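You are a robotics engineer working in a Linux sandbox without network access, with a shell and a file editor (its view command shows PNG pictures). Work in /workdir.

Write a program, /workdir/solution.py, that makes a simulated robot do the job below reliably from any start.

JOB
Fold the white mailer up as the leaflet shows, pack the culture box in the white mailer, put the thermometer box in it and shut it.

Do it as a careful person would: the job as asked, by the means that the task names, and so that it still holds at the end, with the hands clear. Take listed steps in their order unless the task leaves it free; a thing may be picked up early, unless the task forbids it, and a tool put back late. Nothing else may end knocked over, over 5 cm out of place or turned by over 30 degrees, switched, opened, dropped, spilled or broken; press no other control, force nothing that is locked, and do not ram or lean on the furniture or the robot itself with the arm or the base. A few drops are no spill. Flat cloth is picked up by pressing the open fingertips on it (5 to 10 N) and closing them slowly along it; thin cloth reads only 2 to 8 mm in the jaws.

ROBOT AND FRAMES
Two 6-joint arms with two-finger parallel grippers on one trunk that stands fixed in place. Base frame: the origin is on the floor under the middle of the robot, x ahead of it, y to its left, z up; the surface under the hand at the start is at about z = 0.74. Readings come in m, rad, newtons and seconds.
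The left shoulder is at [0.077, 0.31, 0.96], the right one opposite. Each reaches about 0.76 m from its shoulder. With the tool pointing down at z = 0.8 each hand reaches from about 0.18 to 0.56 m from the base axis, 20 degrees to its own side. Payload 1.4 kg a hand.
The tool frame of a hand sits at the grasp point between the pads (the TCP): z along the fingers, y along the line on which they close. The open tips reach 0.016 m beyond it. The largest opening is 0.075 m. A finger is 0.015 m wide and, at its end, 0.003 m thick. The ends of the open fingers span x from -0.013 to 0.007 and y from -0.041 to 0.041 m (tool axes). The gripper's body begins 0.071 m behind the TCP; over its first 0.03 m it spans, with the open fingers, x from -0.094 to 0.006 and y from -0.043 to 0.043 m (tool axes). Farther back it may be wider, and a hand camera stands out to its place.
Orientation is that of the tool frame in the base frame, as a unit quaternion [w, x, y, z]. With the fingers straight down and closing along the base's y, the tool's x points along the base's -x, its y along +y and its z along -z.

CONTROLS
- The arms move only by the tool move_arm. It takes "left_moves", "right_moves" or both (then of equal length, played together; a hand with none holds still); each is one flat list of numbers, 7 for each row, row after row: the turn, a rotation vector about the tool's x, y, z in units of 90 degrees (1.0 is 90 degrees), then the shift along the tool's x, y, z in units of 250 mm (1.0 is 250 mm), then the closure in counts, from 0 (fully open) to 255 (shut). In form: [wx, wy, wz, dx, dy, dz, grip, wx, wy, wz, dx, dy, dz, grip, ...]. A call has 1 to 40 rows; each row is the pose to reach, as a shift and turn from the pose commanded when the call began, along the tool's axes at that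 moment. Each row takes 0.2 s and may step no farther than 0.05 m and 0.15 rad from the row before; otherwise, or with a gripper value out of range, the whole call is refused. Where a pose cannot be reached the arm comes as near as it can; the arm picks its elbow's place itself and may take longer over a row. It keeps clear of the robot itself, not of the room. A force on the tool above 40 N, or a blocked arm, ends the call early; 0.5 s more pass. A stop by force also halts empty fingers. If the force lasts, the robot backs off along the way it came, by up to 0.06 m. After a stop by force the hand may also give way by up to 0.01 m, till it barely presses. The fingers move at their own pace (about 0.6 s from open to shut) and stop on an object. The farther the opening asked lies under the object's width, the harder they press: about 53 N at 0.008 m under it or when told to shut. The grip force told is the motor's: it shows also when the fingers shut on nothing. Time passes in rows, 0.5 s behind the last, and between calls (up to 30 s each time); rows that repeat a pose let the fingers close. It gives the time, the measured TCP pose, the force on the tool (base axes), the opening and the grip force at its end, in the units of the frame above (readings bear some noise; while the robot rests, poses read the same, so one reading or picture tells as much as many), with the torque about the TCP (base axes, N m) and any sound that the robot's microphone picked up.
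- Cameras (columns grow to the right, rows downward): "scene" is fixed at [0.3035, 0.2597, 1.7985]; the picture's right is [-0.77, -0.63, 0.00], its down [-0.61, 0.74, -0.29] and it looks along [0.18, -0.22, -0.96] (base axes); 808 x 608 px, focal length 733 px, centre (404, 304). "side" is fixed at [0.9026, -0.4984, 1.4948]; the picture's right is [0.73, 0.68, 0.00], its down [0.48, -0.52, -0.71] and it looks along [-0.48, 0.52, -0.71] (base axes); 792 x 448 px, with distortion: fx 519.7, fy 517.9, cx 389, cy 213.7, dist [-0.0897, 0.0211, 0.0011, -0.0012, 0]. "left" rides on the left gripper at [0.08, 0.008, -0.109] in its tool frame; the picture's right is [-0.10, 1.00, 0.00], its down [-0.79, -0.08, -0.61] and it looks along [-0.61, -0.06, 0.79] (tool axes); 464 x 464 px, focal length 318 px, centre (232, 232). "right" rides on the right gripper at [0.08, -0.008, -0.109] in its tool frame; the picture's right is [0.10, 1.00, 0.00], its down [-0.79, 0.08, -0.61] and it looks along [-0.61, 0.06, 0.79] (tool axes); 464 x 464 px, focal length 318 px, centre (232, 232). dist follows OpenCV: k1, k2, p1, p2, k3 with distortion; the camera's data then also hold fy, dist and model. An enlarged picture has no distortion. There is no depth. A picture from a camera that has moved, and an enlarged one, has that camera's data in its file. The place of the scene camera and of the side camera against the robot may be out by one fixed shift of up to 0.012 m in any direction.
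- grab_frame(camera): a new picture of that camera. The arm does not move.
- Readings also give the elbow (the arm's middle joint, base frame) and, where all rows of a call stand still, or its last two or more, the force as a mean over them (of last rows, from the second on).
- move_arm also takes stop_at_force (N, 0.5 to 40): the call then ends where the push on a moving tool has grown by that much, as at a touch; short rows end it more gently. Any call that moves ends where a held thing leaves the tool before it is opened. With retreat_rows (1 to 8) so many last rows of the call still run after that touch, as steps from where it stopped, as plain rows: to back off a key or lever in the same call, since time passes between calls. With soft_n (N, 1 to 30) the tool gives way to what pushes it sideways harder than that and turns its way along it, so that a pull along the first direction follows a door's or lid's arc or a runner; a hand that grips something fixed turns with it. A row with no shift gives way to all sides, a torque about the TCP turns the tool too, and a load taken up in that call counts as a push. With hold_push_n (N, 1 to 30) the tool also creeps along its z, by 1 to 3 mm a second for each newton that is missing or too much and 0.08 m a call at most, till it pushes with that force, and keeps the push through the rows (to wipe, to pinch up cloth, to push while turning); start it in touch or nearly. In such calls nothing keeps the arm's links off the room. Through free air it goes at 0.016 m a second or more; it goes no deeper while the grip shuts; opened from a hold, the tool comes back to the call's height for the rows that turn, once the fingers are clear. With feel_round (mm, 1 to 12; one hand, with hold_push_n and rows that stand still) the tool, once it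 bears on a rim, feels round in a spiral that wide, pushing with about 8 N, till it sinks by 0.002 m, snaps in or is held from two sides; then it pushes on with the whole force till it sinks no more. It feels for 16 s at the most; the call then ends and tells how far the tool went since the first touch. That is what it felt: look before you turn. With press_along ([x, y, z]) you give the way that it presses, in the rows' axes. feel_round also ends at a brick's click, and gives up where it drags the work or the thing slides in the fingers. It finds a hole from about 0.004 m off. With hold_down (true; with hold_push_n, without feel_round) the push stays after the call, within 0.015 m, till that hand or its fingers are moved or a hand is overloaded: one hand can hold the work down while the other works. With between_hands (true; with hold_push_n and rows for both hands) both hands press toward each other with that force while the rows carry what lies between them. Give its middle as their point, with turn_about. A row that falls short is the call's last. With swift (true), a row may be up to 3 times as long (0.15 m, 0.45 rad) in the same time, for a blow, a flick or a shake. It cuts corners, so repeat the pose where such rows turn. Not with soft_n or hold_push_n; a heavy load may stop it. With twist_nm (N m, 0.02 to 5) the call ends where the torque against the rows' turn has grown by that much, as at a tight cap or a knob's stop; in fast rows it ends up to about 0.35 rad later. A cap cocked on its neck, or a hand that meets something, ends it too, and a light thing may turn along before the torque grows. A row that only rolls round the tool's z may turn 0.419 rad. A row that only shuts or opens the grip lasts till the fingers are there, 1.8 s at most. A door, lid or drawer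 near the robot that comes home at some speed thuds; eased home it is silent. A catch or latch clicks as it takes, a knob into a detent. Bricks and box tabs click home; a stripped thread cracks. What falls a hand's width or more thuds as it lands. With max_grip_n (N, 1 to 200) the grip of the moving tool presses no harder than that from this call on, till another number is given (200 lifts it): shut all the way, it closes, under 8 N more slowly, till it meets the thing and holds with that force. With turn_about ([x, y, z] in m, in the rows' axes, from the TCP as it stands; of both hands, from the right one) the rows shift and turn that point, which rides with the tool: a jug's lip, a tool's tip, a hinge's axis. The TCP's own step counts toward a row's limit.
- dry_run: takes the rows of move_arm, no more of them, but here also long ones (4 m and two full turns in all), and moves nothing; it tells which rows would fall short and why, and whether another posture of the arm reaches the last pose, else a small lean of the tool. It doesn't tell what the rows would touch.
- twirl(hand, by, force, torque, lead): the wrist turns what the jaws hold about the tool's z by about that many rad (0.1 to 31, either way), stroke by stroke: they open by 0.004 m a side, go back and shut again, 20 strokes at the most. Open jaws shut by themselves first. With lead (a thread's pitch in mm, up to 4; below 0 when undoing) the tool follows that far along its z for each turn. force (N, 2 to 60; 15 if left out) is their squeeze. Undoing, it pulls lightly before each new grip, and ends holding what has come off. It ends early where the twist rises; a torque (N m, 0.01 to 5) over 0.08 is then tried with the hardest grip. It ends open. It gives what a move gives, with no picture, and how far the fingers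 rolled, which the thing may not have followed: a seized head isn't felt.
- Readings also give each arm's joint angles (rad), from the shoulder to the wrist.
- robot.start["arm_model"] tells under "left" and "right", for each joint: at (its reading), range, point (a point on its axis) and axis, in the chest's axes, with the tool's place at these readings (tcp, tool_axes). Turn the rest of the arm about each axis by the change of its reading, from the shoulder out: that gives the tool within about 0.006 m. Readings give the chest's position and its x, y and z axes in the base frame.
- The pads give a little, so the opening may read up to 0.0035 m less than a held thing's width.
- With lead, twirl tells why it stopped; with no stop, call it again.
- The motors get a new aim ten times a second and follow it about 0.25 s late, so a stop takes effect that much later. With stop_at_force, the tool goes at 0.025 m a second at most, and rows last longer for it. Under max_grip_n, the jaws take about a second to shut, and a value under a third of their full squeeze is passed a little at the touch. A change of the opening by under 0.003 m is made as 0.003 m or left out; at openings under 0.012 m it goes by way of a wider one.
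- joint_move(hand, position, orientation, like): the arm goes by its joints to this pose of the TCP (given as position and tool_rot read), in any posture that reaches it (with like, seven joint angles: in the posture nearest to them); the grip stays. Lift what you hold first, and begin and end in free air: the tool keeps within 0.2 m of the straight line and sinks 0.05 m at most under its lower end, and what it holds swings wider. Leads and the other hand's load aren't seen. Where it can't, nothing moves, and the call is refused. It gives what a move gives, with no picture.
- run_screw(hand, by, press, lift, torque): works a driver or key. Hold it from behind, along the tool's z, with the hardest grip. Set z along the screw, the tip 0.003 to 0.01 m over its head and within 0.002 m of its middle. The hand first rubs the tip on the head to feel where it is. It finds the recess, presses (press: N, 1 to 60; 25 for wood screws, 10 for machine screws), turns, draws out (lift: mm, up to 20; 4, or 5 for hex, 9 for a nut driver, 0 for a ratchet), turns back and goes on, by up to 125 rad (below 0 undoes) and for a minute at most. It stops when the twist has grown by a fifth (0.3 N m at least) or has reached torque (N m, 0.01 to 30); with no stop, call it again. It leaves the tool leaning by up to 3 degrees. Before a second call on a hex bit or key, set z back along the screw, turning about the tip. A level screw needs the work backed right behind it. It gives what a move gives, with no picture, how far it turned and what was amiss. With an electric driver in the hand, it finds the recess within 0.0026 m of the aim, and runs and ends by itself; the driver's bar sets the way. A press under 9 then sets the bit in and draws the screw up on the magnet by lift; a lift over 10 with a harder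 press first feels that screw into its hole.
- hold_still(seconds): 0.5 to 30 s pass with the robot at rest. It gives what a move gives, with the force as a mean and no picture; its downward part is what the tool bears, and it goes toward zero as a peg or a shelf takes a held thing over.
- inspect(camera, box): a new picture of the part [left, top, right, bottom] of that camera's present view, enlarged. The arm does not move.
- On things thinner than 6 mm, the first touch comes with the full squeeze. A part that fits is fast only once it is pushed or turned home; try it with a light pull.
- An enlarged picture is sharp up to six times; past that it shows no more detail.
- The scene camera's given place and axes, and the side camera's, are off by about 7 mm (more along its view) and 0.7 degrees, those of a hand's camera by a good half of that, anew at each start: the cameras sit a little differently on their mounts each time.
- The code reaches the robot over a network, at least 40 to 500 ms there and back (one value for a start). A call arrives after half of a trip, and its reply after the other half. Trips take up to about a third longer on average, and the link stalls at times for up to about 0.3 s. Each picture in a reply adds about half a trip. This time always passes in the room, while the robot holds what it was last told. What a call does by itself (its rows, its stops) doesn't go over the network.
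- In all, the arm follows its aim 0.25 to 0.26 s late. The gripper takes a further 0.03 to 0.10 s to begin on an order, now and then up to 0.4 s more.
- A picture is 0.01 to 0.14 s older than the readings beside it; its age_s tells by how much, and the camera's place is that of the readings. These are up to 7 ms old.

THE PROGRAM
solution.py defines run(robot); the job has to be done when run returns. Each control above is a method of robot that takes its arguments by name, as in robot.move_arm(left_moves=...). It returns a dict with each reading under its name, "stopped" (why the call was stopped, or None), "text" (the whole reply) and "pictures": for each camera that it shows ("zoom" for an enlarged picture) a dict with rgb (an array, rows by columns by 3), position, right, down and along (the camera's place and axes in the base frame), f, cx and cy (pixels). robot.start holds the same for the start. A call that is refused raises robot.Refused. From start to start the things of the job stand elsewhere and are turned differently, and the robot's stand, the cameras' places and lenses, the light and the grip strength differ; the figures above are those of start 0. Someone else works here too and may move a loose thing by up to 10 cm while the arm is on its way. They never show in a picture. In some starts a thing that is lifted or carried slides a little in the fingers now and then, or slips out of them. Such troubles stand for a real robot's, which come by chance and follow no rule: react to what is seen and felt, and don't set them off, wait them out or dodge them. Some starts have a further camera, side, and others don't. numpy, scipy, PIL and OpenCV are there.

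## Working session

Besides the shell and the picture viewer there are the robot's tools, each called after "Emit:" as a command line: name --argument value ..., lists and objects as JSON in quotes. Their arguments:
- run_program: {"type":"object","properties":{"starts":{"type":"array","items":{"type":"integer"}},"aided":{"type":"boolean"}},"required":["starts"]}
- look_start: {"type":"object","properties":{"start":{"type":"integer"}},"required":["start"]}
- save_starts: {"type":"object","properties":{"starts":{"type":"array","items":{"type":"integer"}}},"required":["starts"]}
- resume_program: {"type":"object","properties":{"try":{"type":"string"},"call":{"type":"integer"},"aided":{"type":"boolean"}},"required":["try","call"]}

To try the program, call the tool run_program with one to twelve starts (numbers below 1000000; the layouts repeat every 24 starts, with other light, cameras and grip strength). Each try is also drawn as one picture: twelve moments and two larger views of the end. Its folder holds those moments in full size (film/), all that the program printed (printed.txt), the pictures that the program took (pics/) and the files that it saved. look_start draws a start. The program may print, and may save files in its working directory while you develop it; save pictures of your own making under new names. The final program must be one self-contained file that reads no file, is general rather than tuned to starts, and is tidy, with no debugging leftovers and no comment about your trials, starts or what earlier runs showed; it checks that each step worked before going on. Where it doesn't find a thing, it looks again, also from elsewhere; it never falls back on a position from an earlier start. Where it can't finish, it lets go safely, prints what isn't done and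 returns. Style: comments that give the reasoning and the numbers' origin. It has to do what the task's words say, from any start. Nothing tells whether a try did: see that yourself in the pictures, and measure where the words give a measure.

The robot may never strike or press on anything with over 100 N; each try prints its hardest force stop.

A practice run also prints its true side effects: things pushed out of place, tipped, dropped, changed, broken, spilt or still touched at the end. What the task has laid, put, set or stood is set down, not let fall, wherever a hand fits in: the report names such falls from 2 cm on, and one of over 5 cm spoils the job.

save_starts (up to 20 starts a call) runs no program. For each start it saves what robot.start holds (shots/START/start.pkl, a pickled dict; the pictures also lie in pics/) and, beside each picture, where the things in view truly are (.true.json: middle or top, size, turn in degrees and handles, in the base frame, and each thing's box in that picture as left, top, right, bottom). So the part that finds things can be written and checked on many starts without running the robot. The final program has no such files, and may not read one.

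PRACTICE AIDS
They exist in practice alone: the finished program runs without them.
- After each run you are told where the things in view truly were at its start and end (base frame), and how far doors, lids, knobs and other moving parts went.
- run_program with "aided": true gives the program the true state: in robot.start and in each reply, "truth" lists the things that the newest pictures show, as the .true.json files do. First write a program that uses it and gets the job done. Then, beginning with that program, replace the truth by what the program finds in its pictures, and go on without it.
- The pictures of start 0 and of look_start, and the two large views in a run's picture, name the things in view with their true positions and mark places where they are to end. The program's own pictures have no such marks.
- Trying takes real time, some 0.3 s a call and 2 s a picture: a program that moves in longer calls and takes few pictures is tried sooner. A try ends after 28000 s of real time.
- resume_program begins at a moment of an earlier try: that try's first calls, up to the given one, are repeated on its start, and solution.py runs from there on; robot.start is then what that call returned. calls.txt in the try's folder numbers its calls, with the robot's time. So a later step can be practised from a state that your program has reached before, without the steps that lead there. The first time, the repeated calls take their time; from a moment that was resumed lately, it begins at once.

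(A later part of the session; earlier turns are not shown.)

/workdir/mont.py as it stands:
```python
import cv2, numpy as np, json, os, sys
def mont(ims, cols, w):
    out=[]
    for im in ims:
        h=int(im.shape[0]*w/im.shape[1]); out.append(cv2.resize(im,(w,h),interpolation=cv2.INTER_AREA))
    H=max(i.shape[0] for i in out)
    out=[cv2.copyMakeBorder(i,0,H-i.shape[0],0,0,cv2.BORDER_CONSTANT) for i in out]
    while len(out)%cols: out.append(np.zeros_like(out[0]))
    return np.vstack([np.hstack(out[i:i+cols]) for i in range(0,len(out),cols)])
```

Emit:
run_program --starts '[101,106,115]' --aided true

```text
start 101: the program ran to its end; ended at 1258 s after 667 calls; force stops 0; side effects: none; picture: runs/088_start101/film.png
truly, at the start (base frame, m): white mailer middle [0.424, 0.1, 0.741], turned -130.0 degrees; culture box middle [0.32, 0.356, 0.749], turned -179.0 degrees; white mailer inside top [0.427, 0.097, 0.743], turned -130.0 degrees; thermometer box middle [0.404, -0.441, 0.749], turned 17.0 degrees; white mailer left front ear middle [0.437, 0.257, 0.741], turned to -0.0 degrees (shut 90.0, open 0.0); white mailer front wall middle [0.353, 0.16, 0.741], turned to 0.0 degrees (shut 90.0, open 0.0); white mailer left outer wall middle [0.511, 0.203, 0.741], turned to 0.0 degrees (shut 90.0, open 0.0); white mailer left wall top middle [0.534, 0.229, 0.741], turned to 0.0 degrees (shut 90.0, open 0.0); white mailer left inner wall middle [0.556, 0.255, 0.741], turned to 0.0 degrees (shut 90.0, open 0.0); white mailer right front ear middle [0.271, 0.063, 0.741], turned to -0.0 degrees (shut 90.0, open 0.0); white mailer left back ear middle [0.576, 0.137, 0.741], turned to 0.0 degrees (shut 90.0, open 0.0); white mailer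 back wall middle [0.495, 0.04, 0.741], turned to -0.0 degrees (shut 90.0, open 0.0); white mailer right outer wall middle [0.336, -0.003, 0.741], turned to 0.0 degrees (shut 90.0, open 0.0); white mailer right wall top middle [0.314, -0.029, 0.741], turned to 0.0 degrees (shut 90.0, open 0.0); white mailer right back ear middle [0.411, -0.056, 0.741], turned to 0.0 degrees (shut 90.0, open 0.0); white mailer right inner wall middle [0.291, -0.055, 0.741], turned to 0.0 degrees (shut 90.0, open 0.0)
truly, at the end (base frame, m): white mailer middle [0.398, 0.004, 0.741], turned -90.0 degrees; culture box middle [0.421, 0.04, 0.752], turned 92.0 degrees; white mailer inside top [0.402, 0.004, 0.743], turned -90.0 degrees; thermometer box middle [0.379, 0.002, 0.752], turned 93.0 degrees
truly, parts that move: white mailer left front ear turns from 90 (shut) to 0 (open) degrees: -0 at the start, -77.9 to 166.7 on the way, 89.5 at the end; white mailer front wall turns from 90 (shut) to 0 (open) degrees: 0 at the start, 0 to 161.2 on the way, 89.5 at the end; white mailer left outer wall turns from 90 (shut) to 0 (open) degrees: 0 at the start, -0.1 to 90.5 on the way, 89.6 at the end; white mailer left wall top turns from 90 (shut) to 0 (open) degrees: 0 at the start, -0.3 to 95.7 on the way, 80.9 at the end; white mailer left inner wall turns from 90 (shut) to 0 (open) degrees: 0 at the start, 0 to 111.5 on the way, 98.3 at the end; white mailer right front ear turns from 90 (shut) to 0 (open) degrees: -0 at the start, -77.9 to 167.1 on the way, 89.6 at the end; white mailer left back ear turns from 90 (shut) to 0 (open) degrees: 0 at the start, -44.4 to 166.8 on the way, 89.6 at the end; white mailer back wall turns from 90 (shut) to 0 (open) degrees: -0 at the start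, -0 to 152 on the way, 90.9 at the end
miss [-0.8  6.2  6.6] F [ 1.1 -0.1  0.1] w 8.5 57.7
slid l [-101.   -13.1   14.9] miss [-1.   2.9  2.9] F [ 1.   1.6 15.7] w 8.8 14.7
call 454 TEXT ['heard: click, click']
pressed l [-99.2  -9.7  65.5] miss [-1.7 -1.7 -1.5] F [-0.3 -0.1 13.2] w 0.0 40.8
look 20 | 0.87 moved -1,0,-0.1 
checkpoint sides call 462 t 889.4
  box 21 cultu left 304 1.00 at 0.358,0.419,180 M[-418.5  -25.5]
gripped l [-420.4  -26.4    7.3] miss [-1.9 -0.9 -0.7] F [0.6 0.1 1.6] w 51.0 13.0
  box 22 cultu held 172 1.00 slid [-0.8  0.1  0.1] tilt 0
  box 23 cultu held 180 1.00 slid [-0.1  0.2  0.1] tilt 1
  box 24 cultu held 104 1.00 slid [-0.9 -0.2 -0.4] tilt -0
set down l [-34.9  20.2  18.2] miss [-3.  -4.2 -2.2] F [ 0.3 -2.5  6.2] w 51.0 12.9
  box 25 cultu left 208 0.98 at 0.416,0.034,91 M[-32.   22.5]
look 26 | 0.86 moved -0,0,-0.0 
checkpoint cult call 487 t 937.7
  box 27 therm right 360 1.00 at 0.393,-0.447,16 M[448.4 -12.4]
gripped r [458.  -43.3   6.5] miss [ 2.1 -1.9 -1.5] F [1.4 0.3 0.5] w 31.3 9.4
  box 28 therm held 200 1.00 slid [-4.6 -0.3  1.7] tilt 1
  box 29 therm held 196 1.00 slid [0.4 0.  0.7] tilt 0
  box 30 therm held 124 1.00 slid [-1.5 -0.5  0.9] tilt -1
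set down r [ 35.8 -23.2   8.6] miss [ 0.1 -0.5 -0.2] F [-0.2 -0.2  5.8] w 31.3 9.3
  box 31 therm right 314 0.99 at 0.370,0.004,92 M[ -3.2 -24.7]
look 32 | 0.85 moved 0,-6,-1.9 
checkpoint therm call 512 t 985.1
call 531 STOPPED stopped in row 2 (right hand): the held thing left the tool; the commanded pose is now the measured one
look 33 | 0.85 moved 1,4,-0.0 tuck=71
look 34 | 0.82 moved -1,0,0.2 wR=91
look 35 | 0.83 moved 0,3,-0.2 lid=1 tuck=68 wL=91
checkpoint flaps call 603 t 1141.4
tuck in | ([0.398, 0.006, 0.741], -90.0, 0) bw=91 fw=91 lbe=90 lfe=90 liw=98 llw=93 low=90 lwt=81 l=63 rlw=92 rwt=81 tfk=129
     r [ -3.5 -13.1 100.6] miss [1.5 5.  2.5] F [ 2.3 -1.9  4.1] w 38.8 2.7
call 622 STOPPED stopped in row 5 (right hand): the held thing left the tool; the commanded pose is now the measured one
pressed r [  0.8 -36.7  69.3] miss [5.8 3.1 2. ] F [ 2.1 -1.  17.5] w 74.5 0.0
look 37 | 0.84 moved 1,-4,-0.1 front=93 back=92 lid=51 tuck=62
tuck in | ([0.398, 0.005, 0.741], -90.0, 0) fw=91 lbe=91 lfe=90 liw=98 llw=93 low=90 lwt=81 l=69 rfe=90 rlw=92 rwt=81 tfk=117
     r [ -7.  -16.  100.3] miss [-2.   5.9  5.6] F [ 0.8 -1.4  2.2] w 39.8 0.8
pressed r [  0.9 -39.6  62.2] miss [ 5.9  2.7 -0.8] F [ 1.7 -0.7 17.8] w 74.8 0.0
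look 39 | 0.89 moved 1,-0,0.2 front=90 lid=90 tuck=90
checkpoint shut call 667 t 1257.8

start 106: the program ran to its end; ended at 1243 s after 626 calls; force stops 0; side effects: none; picture: runs/088_start106/film.png
truly, at the start (base frame, m): white mailer middle [0.404, -0.147, 0.741], turned -95.0 degrees; culture box middle [0.392, 0.214, 0.749], turned 6.0 degrees; white mailer inside top [0.408, -0.148, 0.743], turned -95.0 degrees; thermometer box middle [0.4, -0.547, 0.749], turned -72.0 degrees; white mailer right inner wall middle [0.385, -0.351, 0.741], turned to 0.0 degrees (shut 90.0, open 0.0); white mailer right wall top middle [0.388, -0.316, 0.741], turned to 0.0 degrees (shut 90.0, open 0.0); white mailer left front ear middle [0.324, -0.012, 0.741], turned to -0.0 degrees (shut 90.0, open 0.0); white mailer right outer wall middle [0.391, -0.282, 0.741], turned to 0.0 degrees (shut 90.0, open 0.0); white mailer right front ear middle [0.3, -0.266, 0.741], turned to -0.0 degrees (shut 90.0, open 0.0); white mailer left wall top middle [0.42, 0.022, 0.741], turned to 0.0 degrees (shut 90.0, open 0.0); white mailer left inner wall middle [0.423, 0.056, 0.741], turned to 0.0 degrees (shut 90.0, open 0.0); white mailer left outer wall middle [0.416, -0.013, 0.741], turned to 0.0 degrees (shut 90.0, open 0.0); white mailer right back ear middle [0.483, -0.283, 0.741], turned to 0.0 degrees (shut 90.0, open 0.0); white mailer front wall middle [0.311, -0.139, 0.741], turned to 0.0 degrees (shut 90.0, open 0.0); white mailer left back ear middle [0.507, -0.029, 0.741], turned to 0.0 degrees (shut 90.0, open 0.0); white mailer right lid wing middle [0.578, -0.279, 0.741], turned to 0.0 degrees (shut 90.0, open 0.0)
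truly, at the end (base frame, m): white mailer middle [0.356, -0.005, 0.741], turned -94.0 degrees; culture box middle [0.374, 0.023, 0.752], turned -91.0 degrees; white mailer inside top [0.36, -0.006, 0.743], turned -94.0 degrees; thermometer box middle [0.362, -0.182, 0.749], turned 90.0 degrees
truly, parts that move: white mailer right inner wall turns from 90 (shut) to 0 (open) degrees: 0 at the start, 0 to 110.3 on the way, 96.6 at the end; white mailer right wall top turns from 90 (shut) to 0 (open) degrees: 0 at the start, 0 to 98.1 on the way, 82.7 at the end; white mailer left front ear turns from 90 (shut) to 0 (open) degrees: -0 at the start, -78.9 to 166.6 on the way, 89.6 at the end; white mailer right outer wall turns from 90 (shut) to 0 (open) degrees: 0 at the start, -0.1 to 90.4 on the way, 89.6 at the end; white mailer right front ear turns from 90 (shut) to 0 (open) degrees: -0 at the start, -78.9 to 164.1 on the way, 89.5 at the end; white mailer left wall top turns from 90 (shut) to 0 (open) degrees: 0 at the start, -0.3 to 98.6 on the way, 82.4 at the end; white mailer left inner wall turns from 90 (shut) to 0 (open) degrees: 0 at the start, 0 to 110.7 on the way, 96.9 at the end; white mailer left outer wall turns from 90 (shut) to 0 (open) degrees: 0 at the start, -0.1 to 90.5 on the way, 89.6 at the end
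 0.87 moved -0,0,0.7 back=88 wR=-1
rolled l [-169.5   -4.9    2.1] miss [-2.5  0.1 -0.9] F [ 0.1  0.1 24.1] w 61.4 8.0
look 17 | 0.88 moved -4,0,-0.1 iL=13
pinched l [-99.9 -10.6  20.1] miss [0.1 5.4 8.1] F [0.8 1.7 2.3] w 8.5 41.0
slid l [-100.2  -12.9   16.7] miss [-0.2  3.1  4.7] F [ 1.   1.9 17.9] w 9.0 16.9
call 419 TEXT ['heard: click, click']
pressed l [-99.  -10.1  65.1] miss [-1.5 -2.1 -1.9] F [ 0.2  0.  15.3] w 0.0 38.4
look 18 | 0.81 moved -0,-0,-0.4 
checkpoint sides call 427 t 860.5
  box 19 cultu left 304 1.00 at 0.396,0.420,180 M[-416.1  -12.7]
gripped l [-416.5  -14.3    6. ] miss [-0.4 -1.6 -2. ] F [ 0.7 -0.9  4.5] w 50.9 12.0
  box 20 cultu held 164 1.00 slid [-2.5  0.3  2.2] tilt 1
  box 21 cultu held 172 1.00 slid [-0.3  0.1  0.2] tilt 1
  box 22 cultu held 108 1.00 slid [-1.  -0.1 -0.3] tilt -0
set down l [-35.4  20.   15.7] miss [-1.6 -5.4 -2.7] F [-0.  -1.6  8.6] w 50.9 11.3
  box 23 cultu left 212 1.00 at 0.416,0.034,87 M[-32.   23.4]
look 24 | 0.81 moved 0,0,-0.0 
checkpoint cult call 453 t 913.0
  box 25 therm right 372 1.00 at 0.400,-0.547,108 M[548.9  32.3]
gripped r [522.5  22.    8. ] miss [ 1.8 -0.   0. ] F [0.4 0.7 1.2] w 31.1 12.4
  box 26 therm held 180 1.00 slid [-1.1 -0.3 -1.4] tilt 0
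  box 27 therm held 192 0.92 slid [  0.3  -1.2 -18.6] tilt -8
  box 28 therm held 120 0.86 slid [-27.3   0.9 -15.2] tilt -15
set down r [ 67.2 -29.1  50.8] miss [ 6.5 -4.5 -9.2] F [-0.9  0.1  1.1] w 31.1 8.2
  box 29 therm right 244 1.00 at 0.363,-0.039,83 M[ 43.5 -26.7]
look 30 | 0.88 moved -165,17,-10.5 lid=2
checkpoint therm call 484 t 974.5
look 31 | 0.81 moved -2,-1,-0.0 lid=-0
look 32 | 0.82 moved 3,2,-0.4 tuck=72
look 33 | 0.83 moved -0,-0,0.3 wR=92
look 34 | 0.80 moved 2,0,-0.6 wL=92
checkpoint flaps call 585 t 1167.2
tuck in | ([0.39, -0.003, 0.741], -91.0, 0) fw=90 lbe=90 lfe=90 liw=97 llw=93 low=90 lwt=82 l=68 riw=97 rlw=93 rwt=83 tfk=120
     r [ -2.6 -17.1  97. ] miss [2.4 3.6 1.3] F [ 2.3 -2.4  4.8] w 39.1 2.3
call 602 STOPPED stopped in row 2 (right hand): the held thing left the tool; the commanded pose is now the measured one
call 604 STOPPED stopped in row 2 (right hand): the held thing left the tool; the commanded pose is now the measured one
call 605 STOPPED stopped in row 1 (right hand): the held thing left the tool; the commanded pose is now the measured one
pressed r [ -1.1 -42.1  64.3] miss [ 3.9 -0.6 -0. ] F [ 2.9 -1.8 18.1] w 74.5 0.2
look 36 | 0.86 moved 3,-35,-3.0 lid=94 tuck=90
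checkpoint shut call 626 t 1242.8

start 115: the program ran to its end; ended at 1590 s after 708 calls; force stops 0; side effects: none; picture: runs/088_start115/film.png
truly, at the start (base frame, m): white mailer middle [0.446, -0.119, 0.741], turned -65.0 degrees; culture box middle [0.323, 0.18, 0.749], turned 35.0 degrees; white mailer inside top [0.449, -0.117, 0.743], turned -65.0 degrees; thermometer box middle [0.462, -0.491, 0.749], turned -5.0 degrees; white mailer left front ear middle [0.308, -0.043, 0.741], turned to -0.0 degrees (shut 90.0, open 0.0); white mailer left inner wall middle [0.358, 0.065, 0.741], turned to 0.0 degrees (shut 90.0, open 0.0); white mailer left wall top middle [0.372, 0.035, 0.741], turned to 0.0 degrees (shut 90.0, open 0.0); white mailer left outer wall middle [0.387, 0.003, 0.741], turned to 0.0 degrees (shut 90.0, open 0.0); white mailer left back ear middle [0.473, 0.036, 0.741], turned to 0.0 degrees (shut 90.0, open 0.0); white mailer front wall middle [0.362, -0.159, 0.741], turned to 0.0 degrees (shut 90.0, open 0.0); white mailer back wall middle [0.53, -0.079, 0.741], turned to -0.0 degrees (shut 90.0, open 0.0); white mailer left lid wing middle [0.563, 0.065, 0.741], turned to 0.0 degrees (shut 90.0, open 0.0); white mailer right front ear middle [0.418, -0.273, 0.741], turned to -0.0 degrees (shut 90.0, open 0.0); white mailer lid middle [0.612, -0.039, 0.741], turned to -0.0 degrees (shut 90.0, open 0.0); white mailer right outer wall middle [0.504, -0.241, 0.741], turned to 0.0 degrees (shut 90.0, open 0.0); white mailer right back ear middle [0.583, -0.194, 0.741], turned to 0.0 degrees (shut 90.0, open 0.0)
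truly, at the end (base frame, m): white mailer middle [0.39, -0.022, 0.741], turned -95.0 degrees; culture box middle [0.415, 0.012, 0.752], turned -93.0 degrees; white mailer inside top [0.394, -0.023, 0.743], turned -95.0 degrees
truly, parts that move: white mailer left front ear turns from 90 (shut) to 0 (open) degrees: -0 at the start, -78.9 to 166.3 on the way, 89.5 at the end; white mailer left inner wall turns from 90 (shut) to 0 (open) degrees: 0 at the start, -0.1 to 112.1 on the way, 98.9 at the end; white mailer left wall top turns from 90 (shut) to 0 (open) degrees: 0 at the start, -0.3 to 83.8 on the way, 80.3 at the end; white mailer left outer wall turns from 90 (shut) to 0 (open) degrees: 0 at the start, 0 to 90.5 on the way, 89.6 at the end; white mailer left back ear turns from 90 (shut) to 0 (open) degrees: 0 at the start, -45.3 to 167.6 on the way, 89.6 at the end; white mailer front wall turns from 90 (shut) to 0 (open) degrees: 0 at the start, 0 to 161.6 on the way, 89.3 at the end; white mailer back wall turns from 90 (shut) to 0 (open) degrees: -0 at the start, -0 to 152.2 on the way, 90.9 at the end; white mailer left lid wing turns from 90 (shut) to 0 (open) degrees: 0 at the start, 0 to 172 on the way, 93 at the end
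sed l [-99.3 -10.1  64.7] miss [-1.8 -2.1 -2.3] F [-0.8  0.7 11.7] w 0.0 45.2
pressed l [-101.   -14.2   58.7] miss [-3.5 -6.2 -8.3] F [ 0.1  1.  27.7] w 0.0 44.9
look 22 | 0.86 moved 2,1,-0.5 
pinched l [-100.4  -12.3   17.3] miss [-0.4  3.7  5.3] F [ 1.6  1.  -1.6] w 8.4 47.7
slid l [-101.1  -15.5   13.4] miss [-1.1  0.5  1.4] F [ 0.6  0.2 16.5] w 9.0 15.5
call 525 TEXT ['heard: click, click']
pressed l [-98.3  -8.8  66.1] miss [-0.8 -0.8 -0.9] F [-1.1 -0.5 13.8] w 0.0 45.5
look 23 | 0.86 moved -1,2,-0.2 
checkpoint sides call 533 t 1202.8
  box 24 cultu left 304 1.00 at 0.356,0.420,180 M[-429.   -53.8]
gripped l [-431.   -54.8    8.2] miss [-2.  -1.   0.2] F [ 0.4 -0.6  1.3] w 50.9 13.9
  box 25 cultu held 169 0.94 slid [-2.5  0.4  0. ] tilt 0
  box 26 cultu held 172 1.00 slid [ 0.2 -0.   0.5] tilt 1
  box 27 cultu held 100 0.96 slid [-0.9 -0.  -0.3] tilt -0
set down l [-37.4  18.1  17.4] miss [-4.2 -6.7 -2.7] F [-0.8 -0.8  7.2] w 50.9 13.8
  box 28 cultu left 208 0.98 at 0.419,0.021,88 M[-31.7  23.3]
look 29 | 0.86 moved 0,0,-0.0 
checkpoint cult call 559 t 1263.1
  box 30 therm right 372 1.00 at 0.467,-0.488,176 M[475.2  88. ]
gripped r [474.4  58.8   7.7] miss [ 0.4  0.8 -0.3] F [ 0.4 -0.4  2.4] w 31.1 14.9
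  box 31 therm held 208 1.00 slid [-1.5 -0.5 -1.5] tilt 0
  box 32 therm held 212 1.00 slid [-0.1 -0.   0.4] tilt 0
  box 33 therm held 136 1.00 slid [ 0.8 -0.4  0.1] tilt 0
set down r [ 32.5 -20.9  13.2] miss [ 1.7  1.4 -0.5] F [0.8 0.8 4.1] w 31.1 15.3
  box 34 therm right 312 1.00 at 0.372,-0.009,88 M[  0.  -22.9]
look 35 | 0.84 moved 1,-4,-1.3 
checkpoint therm call 586 t 1324.7
call 603 STOPPED stopped in row 3 (right hand): the held thing left the tool; the commanded pose is now the measured one
call 604 STOPPED stopped in row 3 (right hand): the held thing left the tool; the commanded pose is now the measured one
call 605 STOPPED stopped in row 2 (right hand): the held thing left the tool; the commanded pose is now the measured one
look 36 | 0.80 moved 6,-1,-0.2 tuck=80
look 37 | 0.80 moved -0,1,0.4 tuck=75 wR=92
look 38 | 0.79 moved 1,1,-0.9 wL=93
checkpoint flaps call 678 t 1517.7
tuck in | ([0.39, -0.022, 0.741], -95.0, 0) fw=90 lbe=91 lfe=90 liw=99 llw=93 low=90 lwt=80 l=68 rfe=90 rlw=93 rwt=81 tfk=122
     r [ -2.7 -15.6  97.5] miss [2.3 4.3 1.1] F [ 0.3 -0.9  4. ] w 37.8 2.3
pressed r [  2.8 -42.8  63.5] miss [ 7.8 -1.8 -1.7] F [ 3.3 -1.2 20. ] w 74.6 0.0
look 40 | 0.87 moved 1,-0,-0.1 lid=91 tuck=90
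checkpoint shut call 708 t 1590.0
```

```bash
cd /workdir; for s in 101 106 115; do echo == $s; sed '/checkpoint sides/q' runs/088_start$s/printed.txt | cut -c1-170; done
```

```text
== 101
left 10 views 0.53
right 10 views 0.74
checkpoint survey call 51 t 110.9
  box 1 cultu left 304 1.00 at 0.322,0.351,-0 M[-127.4 -243.9]
  box 2 therm right 376 1.00 at 0.395,-0.447,16 M[423.6 338.1]
  box 3 cultu left 296 1.00 at 0.323,0.352,180 M[-128.8 -243.6]
gripped l [-129.  -244.2    7.1] miss [-0.2 -0.6 -0.9] F [1.1 0.1 1.4] w 51.0 12.3
  box 4 cultu held 188 1.00 slid [0.2 0.1 0.5] tilt 1
  box 5 cultu held 184 1.00 slid [-0.3 -0.  -0.2] tilt -0
set down l [-202.5 -262.     6.9] miss [ 1.9 -1.  -0.8] F [0.7 0.7 2.2] w 51.0 12.5
  box 6 cultu left 296 1.00 at 0.359,0.418,180 M[-202.3 -260.8]
  push l k3 105/2 -> 0.456,0.048,-117.3 err 1,16,-0.9
  push l k82 130/2 -> 0.396,0.036,-93.9 err 3,-0,1.7
  push l k75 45/1 -> 0.392,0.002,-89.3 err 4,3,-1.0
look 7 | 1.00 moved -0,-0,0.0 
checkpoint laid call 111 t 230.6
rolled r [ 73.1 -57.8   0.2] miss [ 3.1 -6.8 -2.8] F [-1.1 -1.9 21.4] w 58.5 9.5
look 8 | 1.00 moved -0,1,-0.0 front=16
look 9 | 0.96 moved 1,1,0.3 front=87 feR=-39 feL=-39
rolled r [ 83.9 192.7  -5.8] miss [ 4.9 -4.3 -8.8] F [-0.1 -2.3 23.9] w 45.2 0.1
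look 10 | 0.96 moved 1,1,0.1 wR=11
While lifting the lid: the wing's crease has not broken
look 11 | 0.96 moved -0,-0,0.0 
rolled r [ 90.5 196.9   0.3] miss [11.5 -0.1 -2.7] F [ 2.7 -1.8 25.7] w 48.6 11.7
look 12 | 0.96 moved 1,0,-0.1 wR=26
look 13 | 0.94 moved 0,0,0.0 back=33
look 14 | 0.98 moved 0,-1,-0.2 back=89 beR=-20 wR=24 beL=-22
checkpoint walls call 237 t 479.3
look 15 | 0.95 moved 1,-0,0.1 front=88 back=74 feR=73 beR=89 wR=54
look 16 | 0.94 moved -0,-1,-0.1 back=71 feL=92 beL=91
checkpoint ears call 343 t 664.9
rolled r [170.7  -5.2   3.1] miss [ 3.7 -0.2  0.1] F [-0.1 -1.3 24.7] w 59.5 5.8
look 17 | 0.94 moved 3,-0,0.2 iR=14 feR=88
pinched r [ 99.8 -10.4  19.7] miss [-0.2  5.6  7.7] F [-1.5  1.   1.1] w 8.5 54.4
slid r [100.5 -13.3  15.5] miss [0.5 2.7 3.5] F [-0.8  1.6 16.5] w 9.2 15.7
call 397 TEXT ['heard: click, click']
pressed r [98.1 -8.7 66. ] miss [ 0.6 -0.7 -1. ] F [ 0.4 -0.1 13.3] w 0.0 43.2
look 18 | 0.90 moved -1,1,0.8 back=89 wR=9
rolled l [-170.9   -6.6    1.7] miss [-3.9 -1.6 -1.3] F [-0.2  0.5 23.7] w 59.2 5.5
look 19 | 0.91 moved -3,0,-0.1 iL=14
pinched l [-100.8   -9.8   18.6] miss [-0.8  6.2  6.6] F [ 1.1 -0.1  0.1] w 8.5 57.7
slid l [-101.   -13.1   14.9] miss [-1.   2.9  2.9] F [ 1.   1.6 15.7] w 8.8 14.7
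call 454 TEXT ['heard: click, click']
pressed l [-99.2  -9.7  65.5] miss [-1.7 -1.7 -1.5] F [-0.3 -0.1 13.2] w 0.0 40.8
look 20 | 0.87 moved -1,0,-0.1 
checkpoint sides call 462 t 889.4
== 106
left 9 views 0.64
right 9 views 0.53
checkpoint survey call 49 t 109.0
  box 1 cultu left 296 1.00 at 0.393,0.213,6 M[-357.6  -44.3]
  box 2 therm right 372 1.00 at 0.400,-0.548,108 M[399.5  34.5]
  box 3 cultu left 304 1.00 at 0.394,0.215,6 M[-359.6  -44. ]
gripped l [-360.5  -43.6    7.4] miss [-0.9  0.4 -0.6] F [0.2 0.1 1.7] w 50.9 12.5
  box 4 cultu held 167 0.97 slid [-0.7  0.4 -0.2] tilt -0
  box 5 cultu held 176 0.98 slid [-0.1  0.   0.1] tilt 0
set down l [-562.9  -61.1    8. ] miss [ 1.5 -3.3 -0.1] F [-0.  -0.7  6.3] w 50.9 12.6
  box 6 cultu left 304 1.00 at 0.397,0.419,-0 M[-563.   -59.7]
  push r k35 195/2 -> 0.381,0.044,-95.8 err -7,-8,5.0
  push l k71 45/1 -> 0.386,0.007,-92.6 err -0,6,-0.4
look 7 | 0.99 moved 0,0,0.0 
checkpoint laid call 100 t 211.4
rolled r [ 71.4 -55.8   0.6] miss [ 1.4 -4.8 -2.4] F [ 0.6 -1.9 23. ] w 60.5 2.7
look 8 | 0.99 moved -0,-1,-0.1 front=18
look 9 | 0.97 moved 3,2,0.2 front=89 feR=-41 feL=-41
rolled r [ 83.3 195.3  -0.9] miss [ 4.3 -1.7 -3.9] F [ 0.6 -3.1 25. ] w 55.3 5.1
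look 10 | 0.97 moved 1,2,-0.3 wR=21
look 11 | 0.96 moved 1,1,0.2 back=34
look 12 | 0.95 moved 0,-0,-0.0 front=82 back=90 beR=-21 wR=17 beL=-23
checkpoint walls call 203 t 429.7
look 13 | 0.92 moved -0,-1,0.1 front=90 back=77 feR=73 beR=89 wR=22
look 14 | 0.89 moved -1,-1,-0.4 back=72 feL=92 beL=93
checkpoint ears call 310 t 625.8
rolled r [169.7  -7.6   3.6] miss [ 2.7 -2.6  0.6] F [ 1.  -1.9 27.3] w 62.3 8.3
look 15 | 0.89 moved 3,0,0.2 iR=12 feR=91
pinched r [100.2 -12.5  17.5] miss [0.2 3.5 5.5] F [-1.8  0.7  1.6] w 8.5 50.0
slid r [101.4 -14.4  15.7] miss [1.4 1.6 3.7] F [-0.3 -0.7 16.8] w 9.0 17.0
call 364 TEXT ['heard: click, click']
pressed r [98.  -9.3 66.4] miss [ 0.5 -1.3 -0.6] F [-0.8 -0.5 17.6] w 0.0 38.8
look 16 | 0.87 moved -0,0,0.7 back=88 wR=-1
rolled l [-169.5   -4.9    2.1] miss [-2.5  0.1 -0.9] F [ 0.1  0.1 24.1] w 61.4 8.0
look 17 | 0.88 moved -4,0,-0.1 iL=13
pinched l [-99.9 -10.6  20.1] miss [0.1 5.4 8.1] F [0.8 1.7 2.3] w 8.5 41.0
slid l [-100.2  -12.9   16.7] miss [-0.2  3.1  4.7] F [ 1.   1.9 17.9] w 9.0 16.9
call 419 TEXT ['heard: click, click']
pressed l [-99.  -10.1  65.1] miss [-1.5 -2.1 -1.9] F [ 0.2  0.  15.3] w 0.0 38.4
look 18 | 0.81 moved -0,-0,-0.4 
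checkpoint sides call 427 t 860.5
== 115
left 10 views 0.64
right 10 views 0.63
checkpoint survey call 51 t 125.5
  box 1 cultu left 296 1.00 at 0.323,0.182,35 M[-321.9   18.8]
  box 2 therm right 144 1.00 at 0.468,-0.487,176 M[ 342.7 -143.7]
  box 3 therm right 144 1.00 at 0.468,-0.487,176 M[ 342.8 -143.8]
  box 4 therm right 364 1.00 at 0.469,-0.489,175 M[ 344.9 -143.9]
  box 5 cultu left 304 1.00 at 0.324,0.183,35 M[-322.4   19.7]
gripped l [-322.7   19.9    8.5] miss [-0.3  0.3  0.5] F [ 0.1 -0.7  0.6] w 51.4 7.5
  box 6 cultu held 192 1.00 slid [ 0.3  0.1 -0.9] tilt -1
  box 7 cultu held 192 1.00 slid [-0.2  0.1 -0. ] tilt 1
set down l [-522.6  153.5    8.9] miss [-2.3 -2.6 -0. ] F [-0.1 -4.1  3.5] w 51.4 7.4
  box 8 cultu left 304 1.00 at 0.357,0.421,180 M[-522.8  154. ]
  push r k18 105/2 -> 0.426,-0.025,-75.7 err -3,-9,-3.2
  push r k30 82/1 -> 0.388,-0.010,-91.1 err 1,-7,-1.8
look 9 | 1.00 moved 0,-0,0.0 
checkpoint laid call 107 t 252.0
rolled r [ 71.9 -57.    0.6] miss [ 1.9 -6.  -2.4] F [-0.6 -2.4 22. ] w 58.6 5.6
look 10 | 1.00 moved -0,0,0.0 front=18
look 11 | 0.99 moved 1,1,0.4 front=91 feR=-41 feL=-41
rolled r [ 92.6 196.7   0.3] miss [13.6 -0.3 -2.7] F [ 1.6 -1.5 25.2] w 49.1 12.6
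look 12 | 0.99 moved -0,0,0.4 wR=16
look 13 | 0.97 moved -0,0,0.1 back=34 wR=20
look 14 | 0.98 moved 1,0,-0.1 back=90 beR=-20 wR=18 beL=-23
checkpoint walls call 211 t 499.3
look 15 | 0.97 moved -0,0,-0.0 back=77 feR=74 beR=90 wR=20
look 16 | 0.96 moved -1,0,-0.3 back=74 feL=93 beL=93
checkpoint ears call 317 t 722.5
rolled r [173.1  -5.5   3.1] miss [ 6.1 -0.5  0.1] F [ 1.2 -0.3 23.6] w 56.2 17.8
look 17 | 0.96 moved 1,0,-0.0 iR=11 feR=86
pinched r [ 99.8 -11.4  18. ] miss [-0.2  4.6  6. ] F [-0.6  1.7  1.1] w 8.4 55.8
call 364 TEXT ['heard: click, click']
slid r [101.7 -13.7  14.6] miss [1.7 2.3 2.6] F [-0.5  0.5 15.1] w 9.1 15.3
look 18 | 0.91 moved -0,1,0.4 back=89 wR=-2
rolled l [-171.9   -6.6    3.3] miss [-4.9 -1.6  0.3] F [-1.6 -0.4 24.7] w 58.3 6.1
look 19 | 0.92 moved -2,0,-0.1 iL=13
pinched l [-99.8 -11.2  18.5] miss [0.2 4.8 6.5] F [ 0.7  1.6 -0.3] w 8.4 59.1
slid l [-100.1  -14.5   14.9] miss [-0.1  1.5  2.9] F [ 1.9  0.3 15.8] w 9.0 15.8
pressed l [-99.2 -10.9  64.9] miss [-1.7 -2.9 -2.1] F [ 0.1  0.1 13.1] w 0.0 45.7
pressed l [-101.8  -14.8   58.2] miss [-4.3 -6.8 -8.8] F [-0.1  1.3 25.9] w 0.0 45.7
look 20 | 0.85 moved 0,-1,-0.2 oL=51 tL=41(46!) iL=67(64!) feL=91 beL=92
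pinched l [-100.   -11.7   17.8] miss [0.  4.3 5.8] F [ 0.6  2.8 -0.9] w 8.4 59.3
slid l [-100.4  -14.8   14.3] miss [-0.4  1.2  2.3] F [ 1.9  0.9 15.5] w 9.0 15.3
pressed l [-98.5 -10.3  64.7] miss [-1.  -2.3 -2.3] F [-0.8  0.9 14. ] w 0.0 45.4
pressed l [-101.4  -14.4   57.9] miss [-3.9 -6.4 -9.1] F [ 0.6  0.1 25.8] w 0.0 45.4
look 21 | 0.87 moved 0,-0,-0.5 tL=44
call 479 STOPPED stopped in row 6 (left hand): the held thing left the tool; the commanded pose is now the measured one
pinched l [-99.  -12.   17.5] miss [1.  4.  5.5] F [ 0.6  1.1 -1.4] w 8.4 58.2
slid l [-99.5 -14.9  14.2] miss [0.5 1.1 2.2] F [ 2.2  1.1 13.1] w 9.0 15.3
pressed l [-99.3 -10.1  64.7] miss [-1.8 -2.1 -2.3] F [-0.8  0.7 11.7] w 0.0 45.2
pressed l [-101.   -14.2   58.7] miss [-3.5 -6.2 -8.3] F [ 0.1  1.  27.7] w 0.0 44.9
look 22 | 0.86 moved 2,1,-0.5 
pinched l [-100.4  -12.3   17.3] miss [-0.4  3.7  5.3] F [ 1.6  1.  -1.6] w 8.4 47.7
slid l [-101.1  -15.5   13.4] miss [-1.1  0.5  1.4] F [ 0.6  0.2 16.5] w 9.0 15.5
call 525 TEXT ['heard: click, click']
pressed l [-98.3  -8.8  66.1] miss [-0.8 -0.8 -0.9] F [-1.1 -0.5 13.8] w 0.0 45.5
look 23 | 0.86 moved -1,2,-0.2 
checkpoint sides call 533 t 1202.8
```

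```bash
cd /workdir && cat sn.py; cat src/c_things.py
```

```text
import sys,glob,cv2,os
from mont import mont
run=sorted(glob.glob('/workdir/runs/*'))[-1] if len(sys.argv)<2 or sys.argv[1]=='-' else glob.glob(f'/workdir/runs/{sys.argv[1]}*')[0]
fs=sorted(glob.glob(run+'/'+os.environ.get('K','snap')+'_*.jpg'))
if len(sys.argv)>2 and sys.argv[2]!=':': fs=eval('fs['+sys.argv[2]+']') if ':' in sys.argv[2] else [fs[int(i)] for i in sys.argv[2].split(',')]
cols=int(sys.argv[3]) if len(sys.argv)>3 else (4 if len(fs)>9 else 3 if len(fs)>4 else 2)
if os.path.exists('/workdir/v/a.png'): os.remove('/workdir/v/a.png')
print(run,len(fs))
if fs: cv2.imwrite('/workdir/v/a.png',mont([cv2.imread(f) for f in fs],cols,1600//cols))
from c_shape import *

# --------------------------------------------------------------- the boxes
# A box's frame lies in its middle, x along its length. Sizes (m) were measured in pictures.
CULTURE, THERMOMETER = "culture box", "thermometer box"
SIZES = {CULTURE: np.array([0.085, 0.052, 0.018]), THERMOMETER: np.array([0.14, 0.032, 0.018])}
# Which of a twist's six numbers are free: for a box that lies flat, and for one between the pads.
LYING, HELD = [2, 3, 4], [1, 3, 4, 5]


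def corners_of(name, t):
    return apply(t, box_corners(*[(-s / 2, s / 2) for s in SIZES[name]]))


def hues(pic, white):
    """Logarithms of red, green and blue against the board's white; the offset quiets the grain in the dark."""
    return np.moveaxis(np.log(cv2.GaussianBlur(pic.rgb.astype(np.float32), (0, 0), 0.8) / white + 0.1), -1, 0)


def tinted(pic, name, white):
    """A copy of a picture that is bright where it shows a box's colour. Pink is the only colour here
    with much red and more blue than green, and the box's green the only one with little of both."""
    r, g, b = hues(pic, white)
    strength = np.minimum(r - g - 0.15, 2.5 * (b - g + 0.08)) if name == CULTURE else np.minimum(g - r, 2.5 * (g - b - 0.05))
    view = copy.copy(pic)
    view.blue = (200 * np.clip(strength / 0.4, 0, 1)).astype(np.float32)
    return view


def box_outline(pic, name, t, mailer):
    """Points on a box's outline that the mailer does not hide, their pixels, and the outward normals there."""
    corners = corners_of(name, t)
    ring = corners[cv2.convexHull(pic.project(corners).astype(np.float32), returnPoints=False).ravel()]
    pts, tangents = [], []
    for a, b in zip(ring, np.roll(ring, -1, 0)):
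        n = int(np.linalg.norm(b - a) / 0.004)
        pts += [a + (b - a) * (i + 0.5) / n for i in range(n)]
        tangents += [unit(b - a)] * n
    pts = np.array(pts)
    uv, n = picture_normals(pic, pts, pts - t[:3, 3], np.array(tangents))
    shown = pic.usable(uv) & (board_depth(pic, mailer, uv) > apply(inv(pic.pose), pts)[:, 2] - 0.006)
    return pts[shown], uv[shown], n[shown]


def fit_box(views, name, t, mailer, free=LYING, reaches=(0.02, 0.012, 0.006, 0.003, 0.003)):
    """Move a box till its outline fits the tinted views; each reach is in m. Returns its pose,
    the length of outline (m) that was found, and the share which that is of the part in view."""
    def moved(v):
        full = np.zeros(6)
        full[free] = v
        return t @ twist(full)

    sigma = np.array([0.3] * 3 + [0.02] * 3)[free]
    for reach in reaches:
        found = []
        for view in views:
            pts, uv, n = box_outline(view, name, t, mailer)
            if len(pts) > 5:
                pixel = np.linalg.norm(t[:3, 3] - view.pose[:3, 3]) / view.f
                seen, ok = seek_rim(view, uv, n, int(np.clip(reach / pixel, 2, 40)))
                found.append((view, pts[ok], seen[ok], n[ok], pixel))
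        if sum(len(f[1]) for f in found) < 8:
            return t, 0.0, 0.0
        x, _ = solve(lambda v: np.concatenate([pixel * np.sum((view.project(apply(moved(v) @ inv(t), pts)) - seen) * n, 1)
                                               for view, pts, seen, n, pixel in found]),
                     np.zeros(len(free)), lambda v: v / sigma, reach / 3, 3)
        t = moved(x)
    strength = np.concatenate([step_strength(view, *box_outline(view, name, t, mailer)[1:], max(1.5, 0.0015 / pixel))
                               for view, *_, pixel in found])
    return t, 0.004 * strength.sum(), strength.sum() / max(1, len(strength))


def seek_box(view, name, mailer):
    """The best fit of a box, lying at the table's height, to any patch of its colour in a tinted view."""
    size = SIZES[name]
    mask = ((view.blue > 70) & (view.hidden == 0)).astype(np.uint8)
    count, labels = cv2.connectedComponents(cv2.dilate(mask, np.ones((9, 9), np.uint8)))
    best = (None, 0.0, 0.0)
    for label in np.argsort(-np.bincount(labels[mask > 0], minlength=count))[:4]:
        uv = np.argwhere((labels == label) & (mask > 0))[:, ::-1]
        if len(uv) < 25:
            continue
        middle, sides, angle = cv2.minAreaRect(view.on_plane(uv, TABLE + 0.7 * size[2])[:, :2].astype(np.float32))
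        if not 0.02 < max(sides) < size[0] + 0.06:
            continue
        for k in (0, 1):
            # Part of the box may be hidden, at either end.
            t, short = pose(turn(EZ, np.radians(angle + 90 * k)), [*middle, TABLE + size[2] / 2]), size[0] - sides[k]
            for shift in (0,) if short < 0.015 else (-short / 2, short / 2):
                if sides[1 - k] < size[1] + 0.035:
                    fit = fit_box([view], name, slid(t, [0, shift, 0]), mailer)
                    best = max(best, fit, key=lambda f: f[1] * f[2] ** 2)
    return best


# --------------------------------------------------------------- the table
class Table:
    """A map of the table: where its wood reaches, and what stands on it beyond the job's things."""

    CELL = 0.005

    def __init__(self, views, covered):
        """views are (picture, white) pairs; covered are the outlines of things that lie on the table."""
        self.grid = top_view(self.CELL)
        wood, seen = np.zeros((2, *self.grid.shape[:2]), bool)
        for pic, white in views:
            uv = pic.project(self.grid)
            r, g, b = (sample(channel.astype(np.float32), uv) for channel in hues(pic, white))
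            known = pic.usable(uv) & (apply(inv(pic.pose), self.grid)[..., 2] > 0.1)
            wood |= known & (r - b > 0.25) & (g - b > 0.07) & (r - g > 0.08)
            seen |= known
        things = self.drawn(covered)
        wood = cv2.morphologyEx(wood.astype(np.uint8), cv2.MORPH_OPEN, np.ones((5, 5), np.uint8))
        # The table is the wood that lies round the things, and it has no bays.
        labels = cv2.connectedComponents(wood | cv2.dilate(things, np.ones((7, 7), np.uint8)))[1]
        mine = np.isin(labels, labels[things > 0]) & (wood > 0)
        top = self.drawn([self.grid[mine]])
        other = seen & (wood == 0) & (cv2.dilate(things, np.ones((7, 7), np.uint8)) == 0) & (self.grid[..., 0] > 0.55)
        other = cv2.morphologyEx(other.astype(np.uint8), cv2.MORPH_OPEN, np.ones((5, 5), np.uint8))
        self.inset, self.room = self.distances(top), self.distances(1 - other)

    def cells(self, pts):
        return np.clip(np.round((pts[..., :2] - self.grid[0, 0, :2]) / self.CELL), 0,
                       np.array(self.grid.shape[1::-1]) - 1).astype(np.int32)

    def drawn(self, outlines):
        mask = np.zeros(self.grid.shape[:2], np.uint8)
        for outline in outlines:
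            cv2.fillConvexPoly(mask, cv2.convexHull(self.cells(outline)), 1)
        return mask

    def distances(self, mask):
        return self.CELL * cv2.distanceTransform(mask, cv2.DIST_L2, 5)

    def read(self, field, pts):
        cells = self.cells(pts)
        return field[cells[..., 1], cells[..., 0]]
```

```bash
cd /workdir && K=box python sn.py 088_start106 -5: 3; sed -n 453,486p runs/088_start106/calls.txt | cut -c1-150
```

```text
/workdir/runs/088_start106 5
453 914.0 s grab_frame
454 921.5 s move_arm
455 921.7 s grab_frame
456 923.8 s move_arm
457 925.5 s move_arm
458 929.7 s move_arm
459 931.4 s move_arm
460 931.6 s grab_frame
461 940.5 s move_arm
462 940.7 s grab_frame
463 945.4 s move_arm
464 947.5 s move_arm
465 948.9 s move_arm
466 950.2 s move_arm
467 950.4 s grab_frame
468 952.9 s move_arm
469 954.7 s move_arm
470 956.2 s move_arm
471 958.4 s move_arm
472 963.1 s move_arm
473 967.5 s move_arm
474 968.8 s move_arm
475 969.0 s grab_frame
476 973.5 s move_arm
477 974.5 s move_arm
478 974.7 s inspect
479 975.0 s grab_frame
480 975.4 s grab_frame
481 976.9 s grab_frame
482 977.4 s inspect
483 977.7 s grab_frame
484 978.1 s grab_frame
485 983.4 s move_arm
486 985.6 s move_arm
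```

View /workdir/v/a.png

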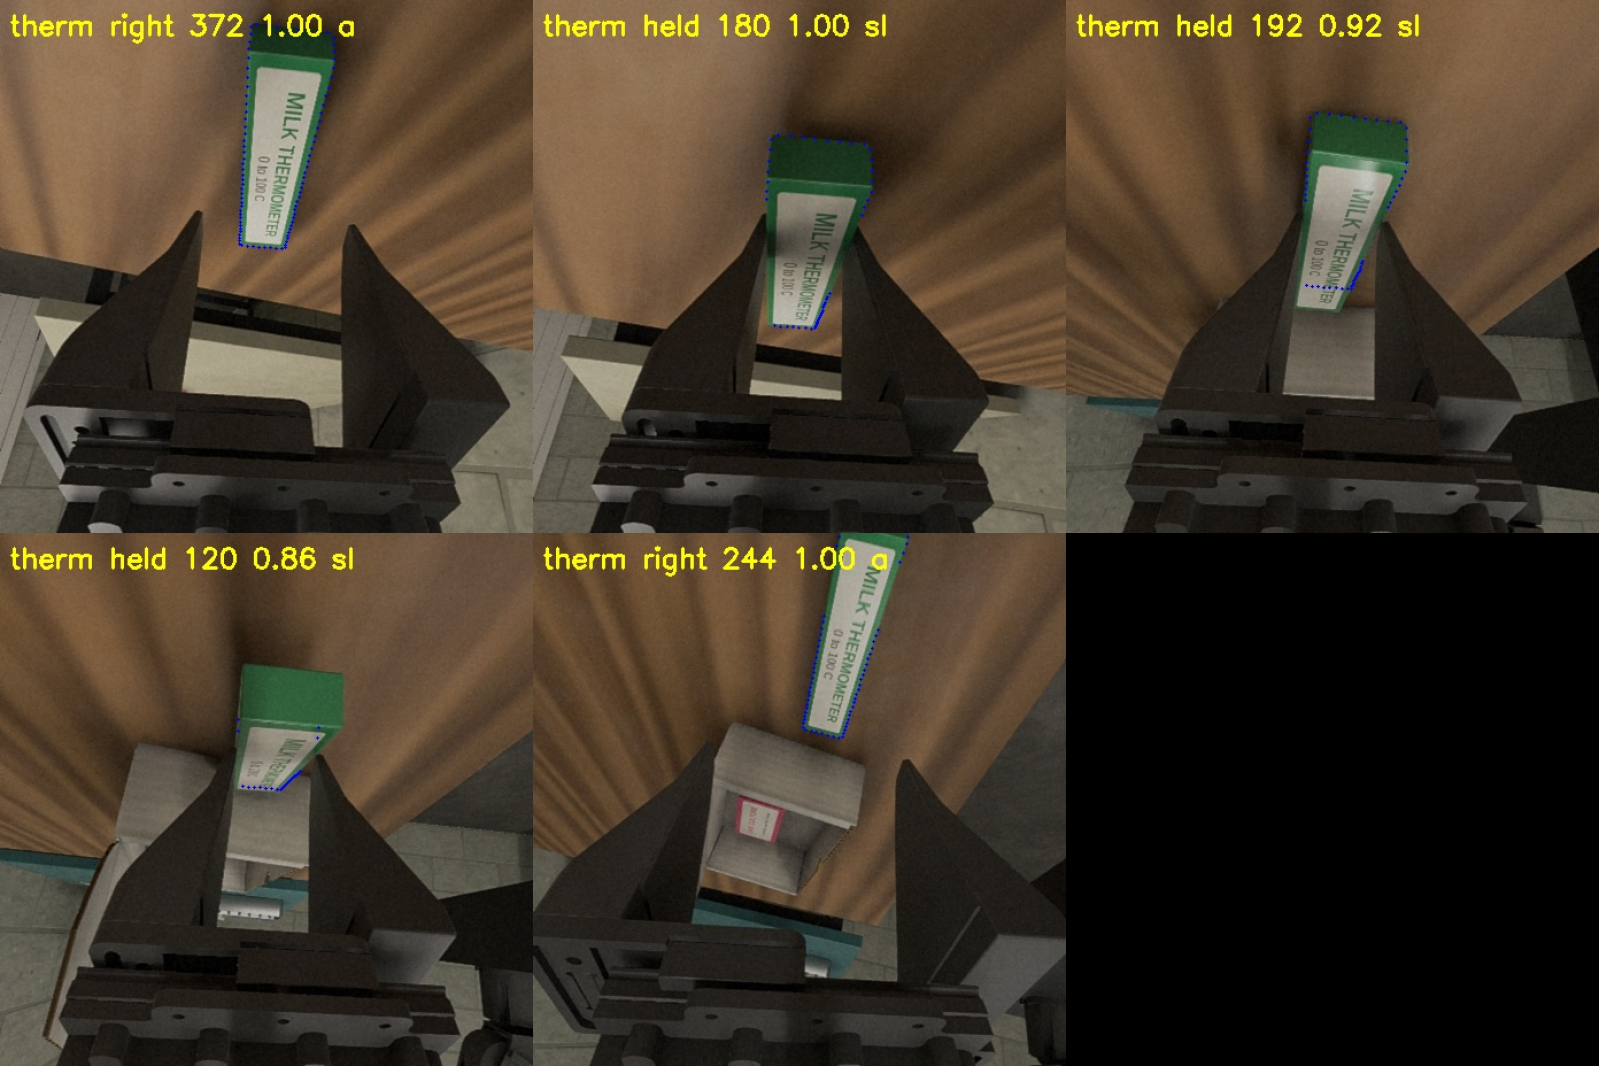

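```bash
cd /workdir && sed -n 586,626p runs/088_start106/calls.txt | cut -c1-150 | tr '\n' ';'; ls runs/088_start106/film; python - <<'EOF'
import cv2,glob,numpy as np
from mont import mont
fs=['runs/088_start106/snap_035.jpg','runs/088_start101/snap_036.jpg']
a=mont([cv2.imread(f) for f in fs],2,770)
b=[cv2.resize(cv2.imread(f),(1540,462)) for f in ('runs/088_start106/look_036.jpg','runs/088_start115/look_020.jpg')]
cv2.imwrite('v/a.png',np.vstack([a]+b))
EOF
```

```text
586 1173.3 s move_arm;587 1175.3 s move_arm;588 1177.6 s move_arm;589 1182.0 s move_arm;590 1184.1 s move_arm;591 1185.7 s move_arm;592 1187.4 s move_arm;593 1189.2 s move_arm;594 1190.3 s move_arm;595 1192.1 s move_arm;596 1193.8 s move_arm;597 1196.1 s move_arm;598 1197.8 s move_arm;599 1199.1 s move_arm;600 1200.3 s move_arm;601 1200.5 s inspect;602 1202.4 s move_arm;603 1204.0 s move_arm;604 1205.4 s move_arm;605 1206.2 s move_arm;606 1208.1 s move_arm;607 1210.8 s move_arm;608 1212.2 s move_arm;609 1213.3 s move_arm;610 1214.5 s move_arm;611 1215.6 s move_arm;612 1218.2 s move_arm;613 1219.5 s move_arm;614 1224.3 s move_arm;615 1226.4 s move_arm;616 1229.6 s move_arm;617 1230.5 s joint_move;618 1231.5 s joint_move;619 1231.7 s inspect;620 1232.0 s grab_frame;621 1232.3 s grab_frame;622 1234.2 s grab_frame;623 1234.8 s inspect;624 1235.1 s grab_frame;625 1235.4 s grab_frame;626 1242.8 s move_arm;00_0s.png
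01_51s.png
02_87s.png
03_140s.png
04_212s.png
05_304s.png
06_474s.png
07_620s.png
08_769s.png
09_950s.png
10_1083s.png
11_1243s.png
```

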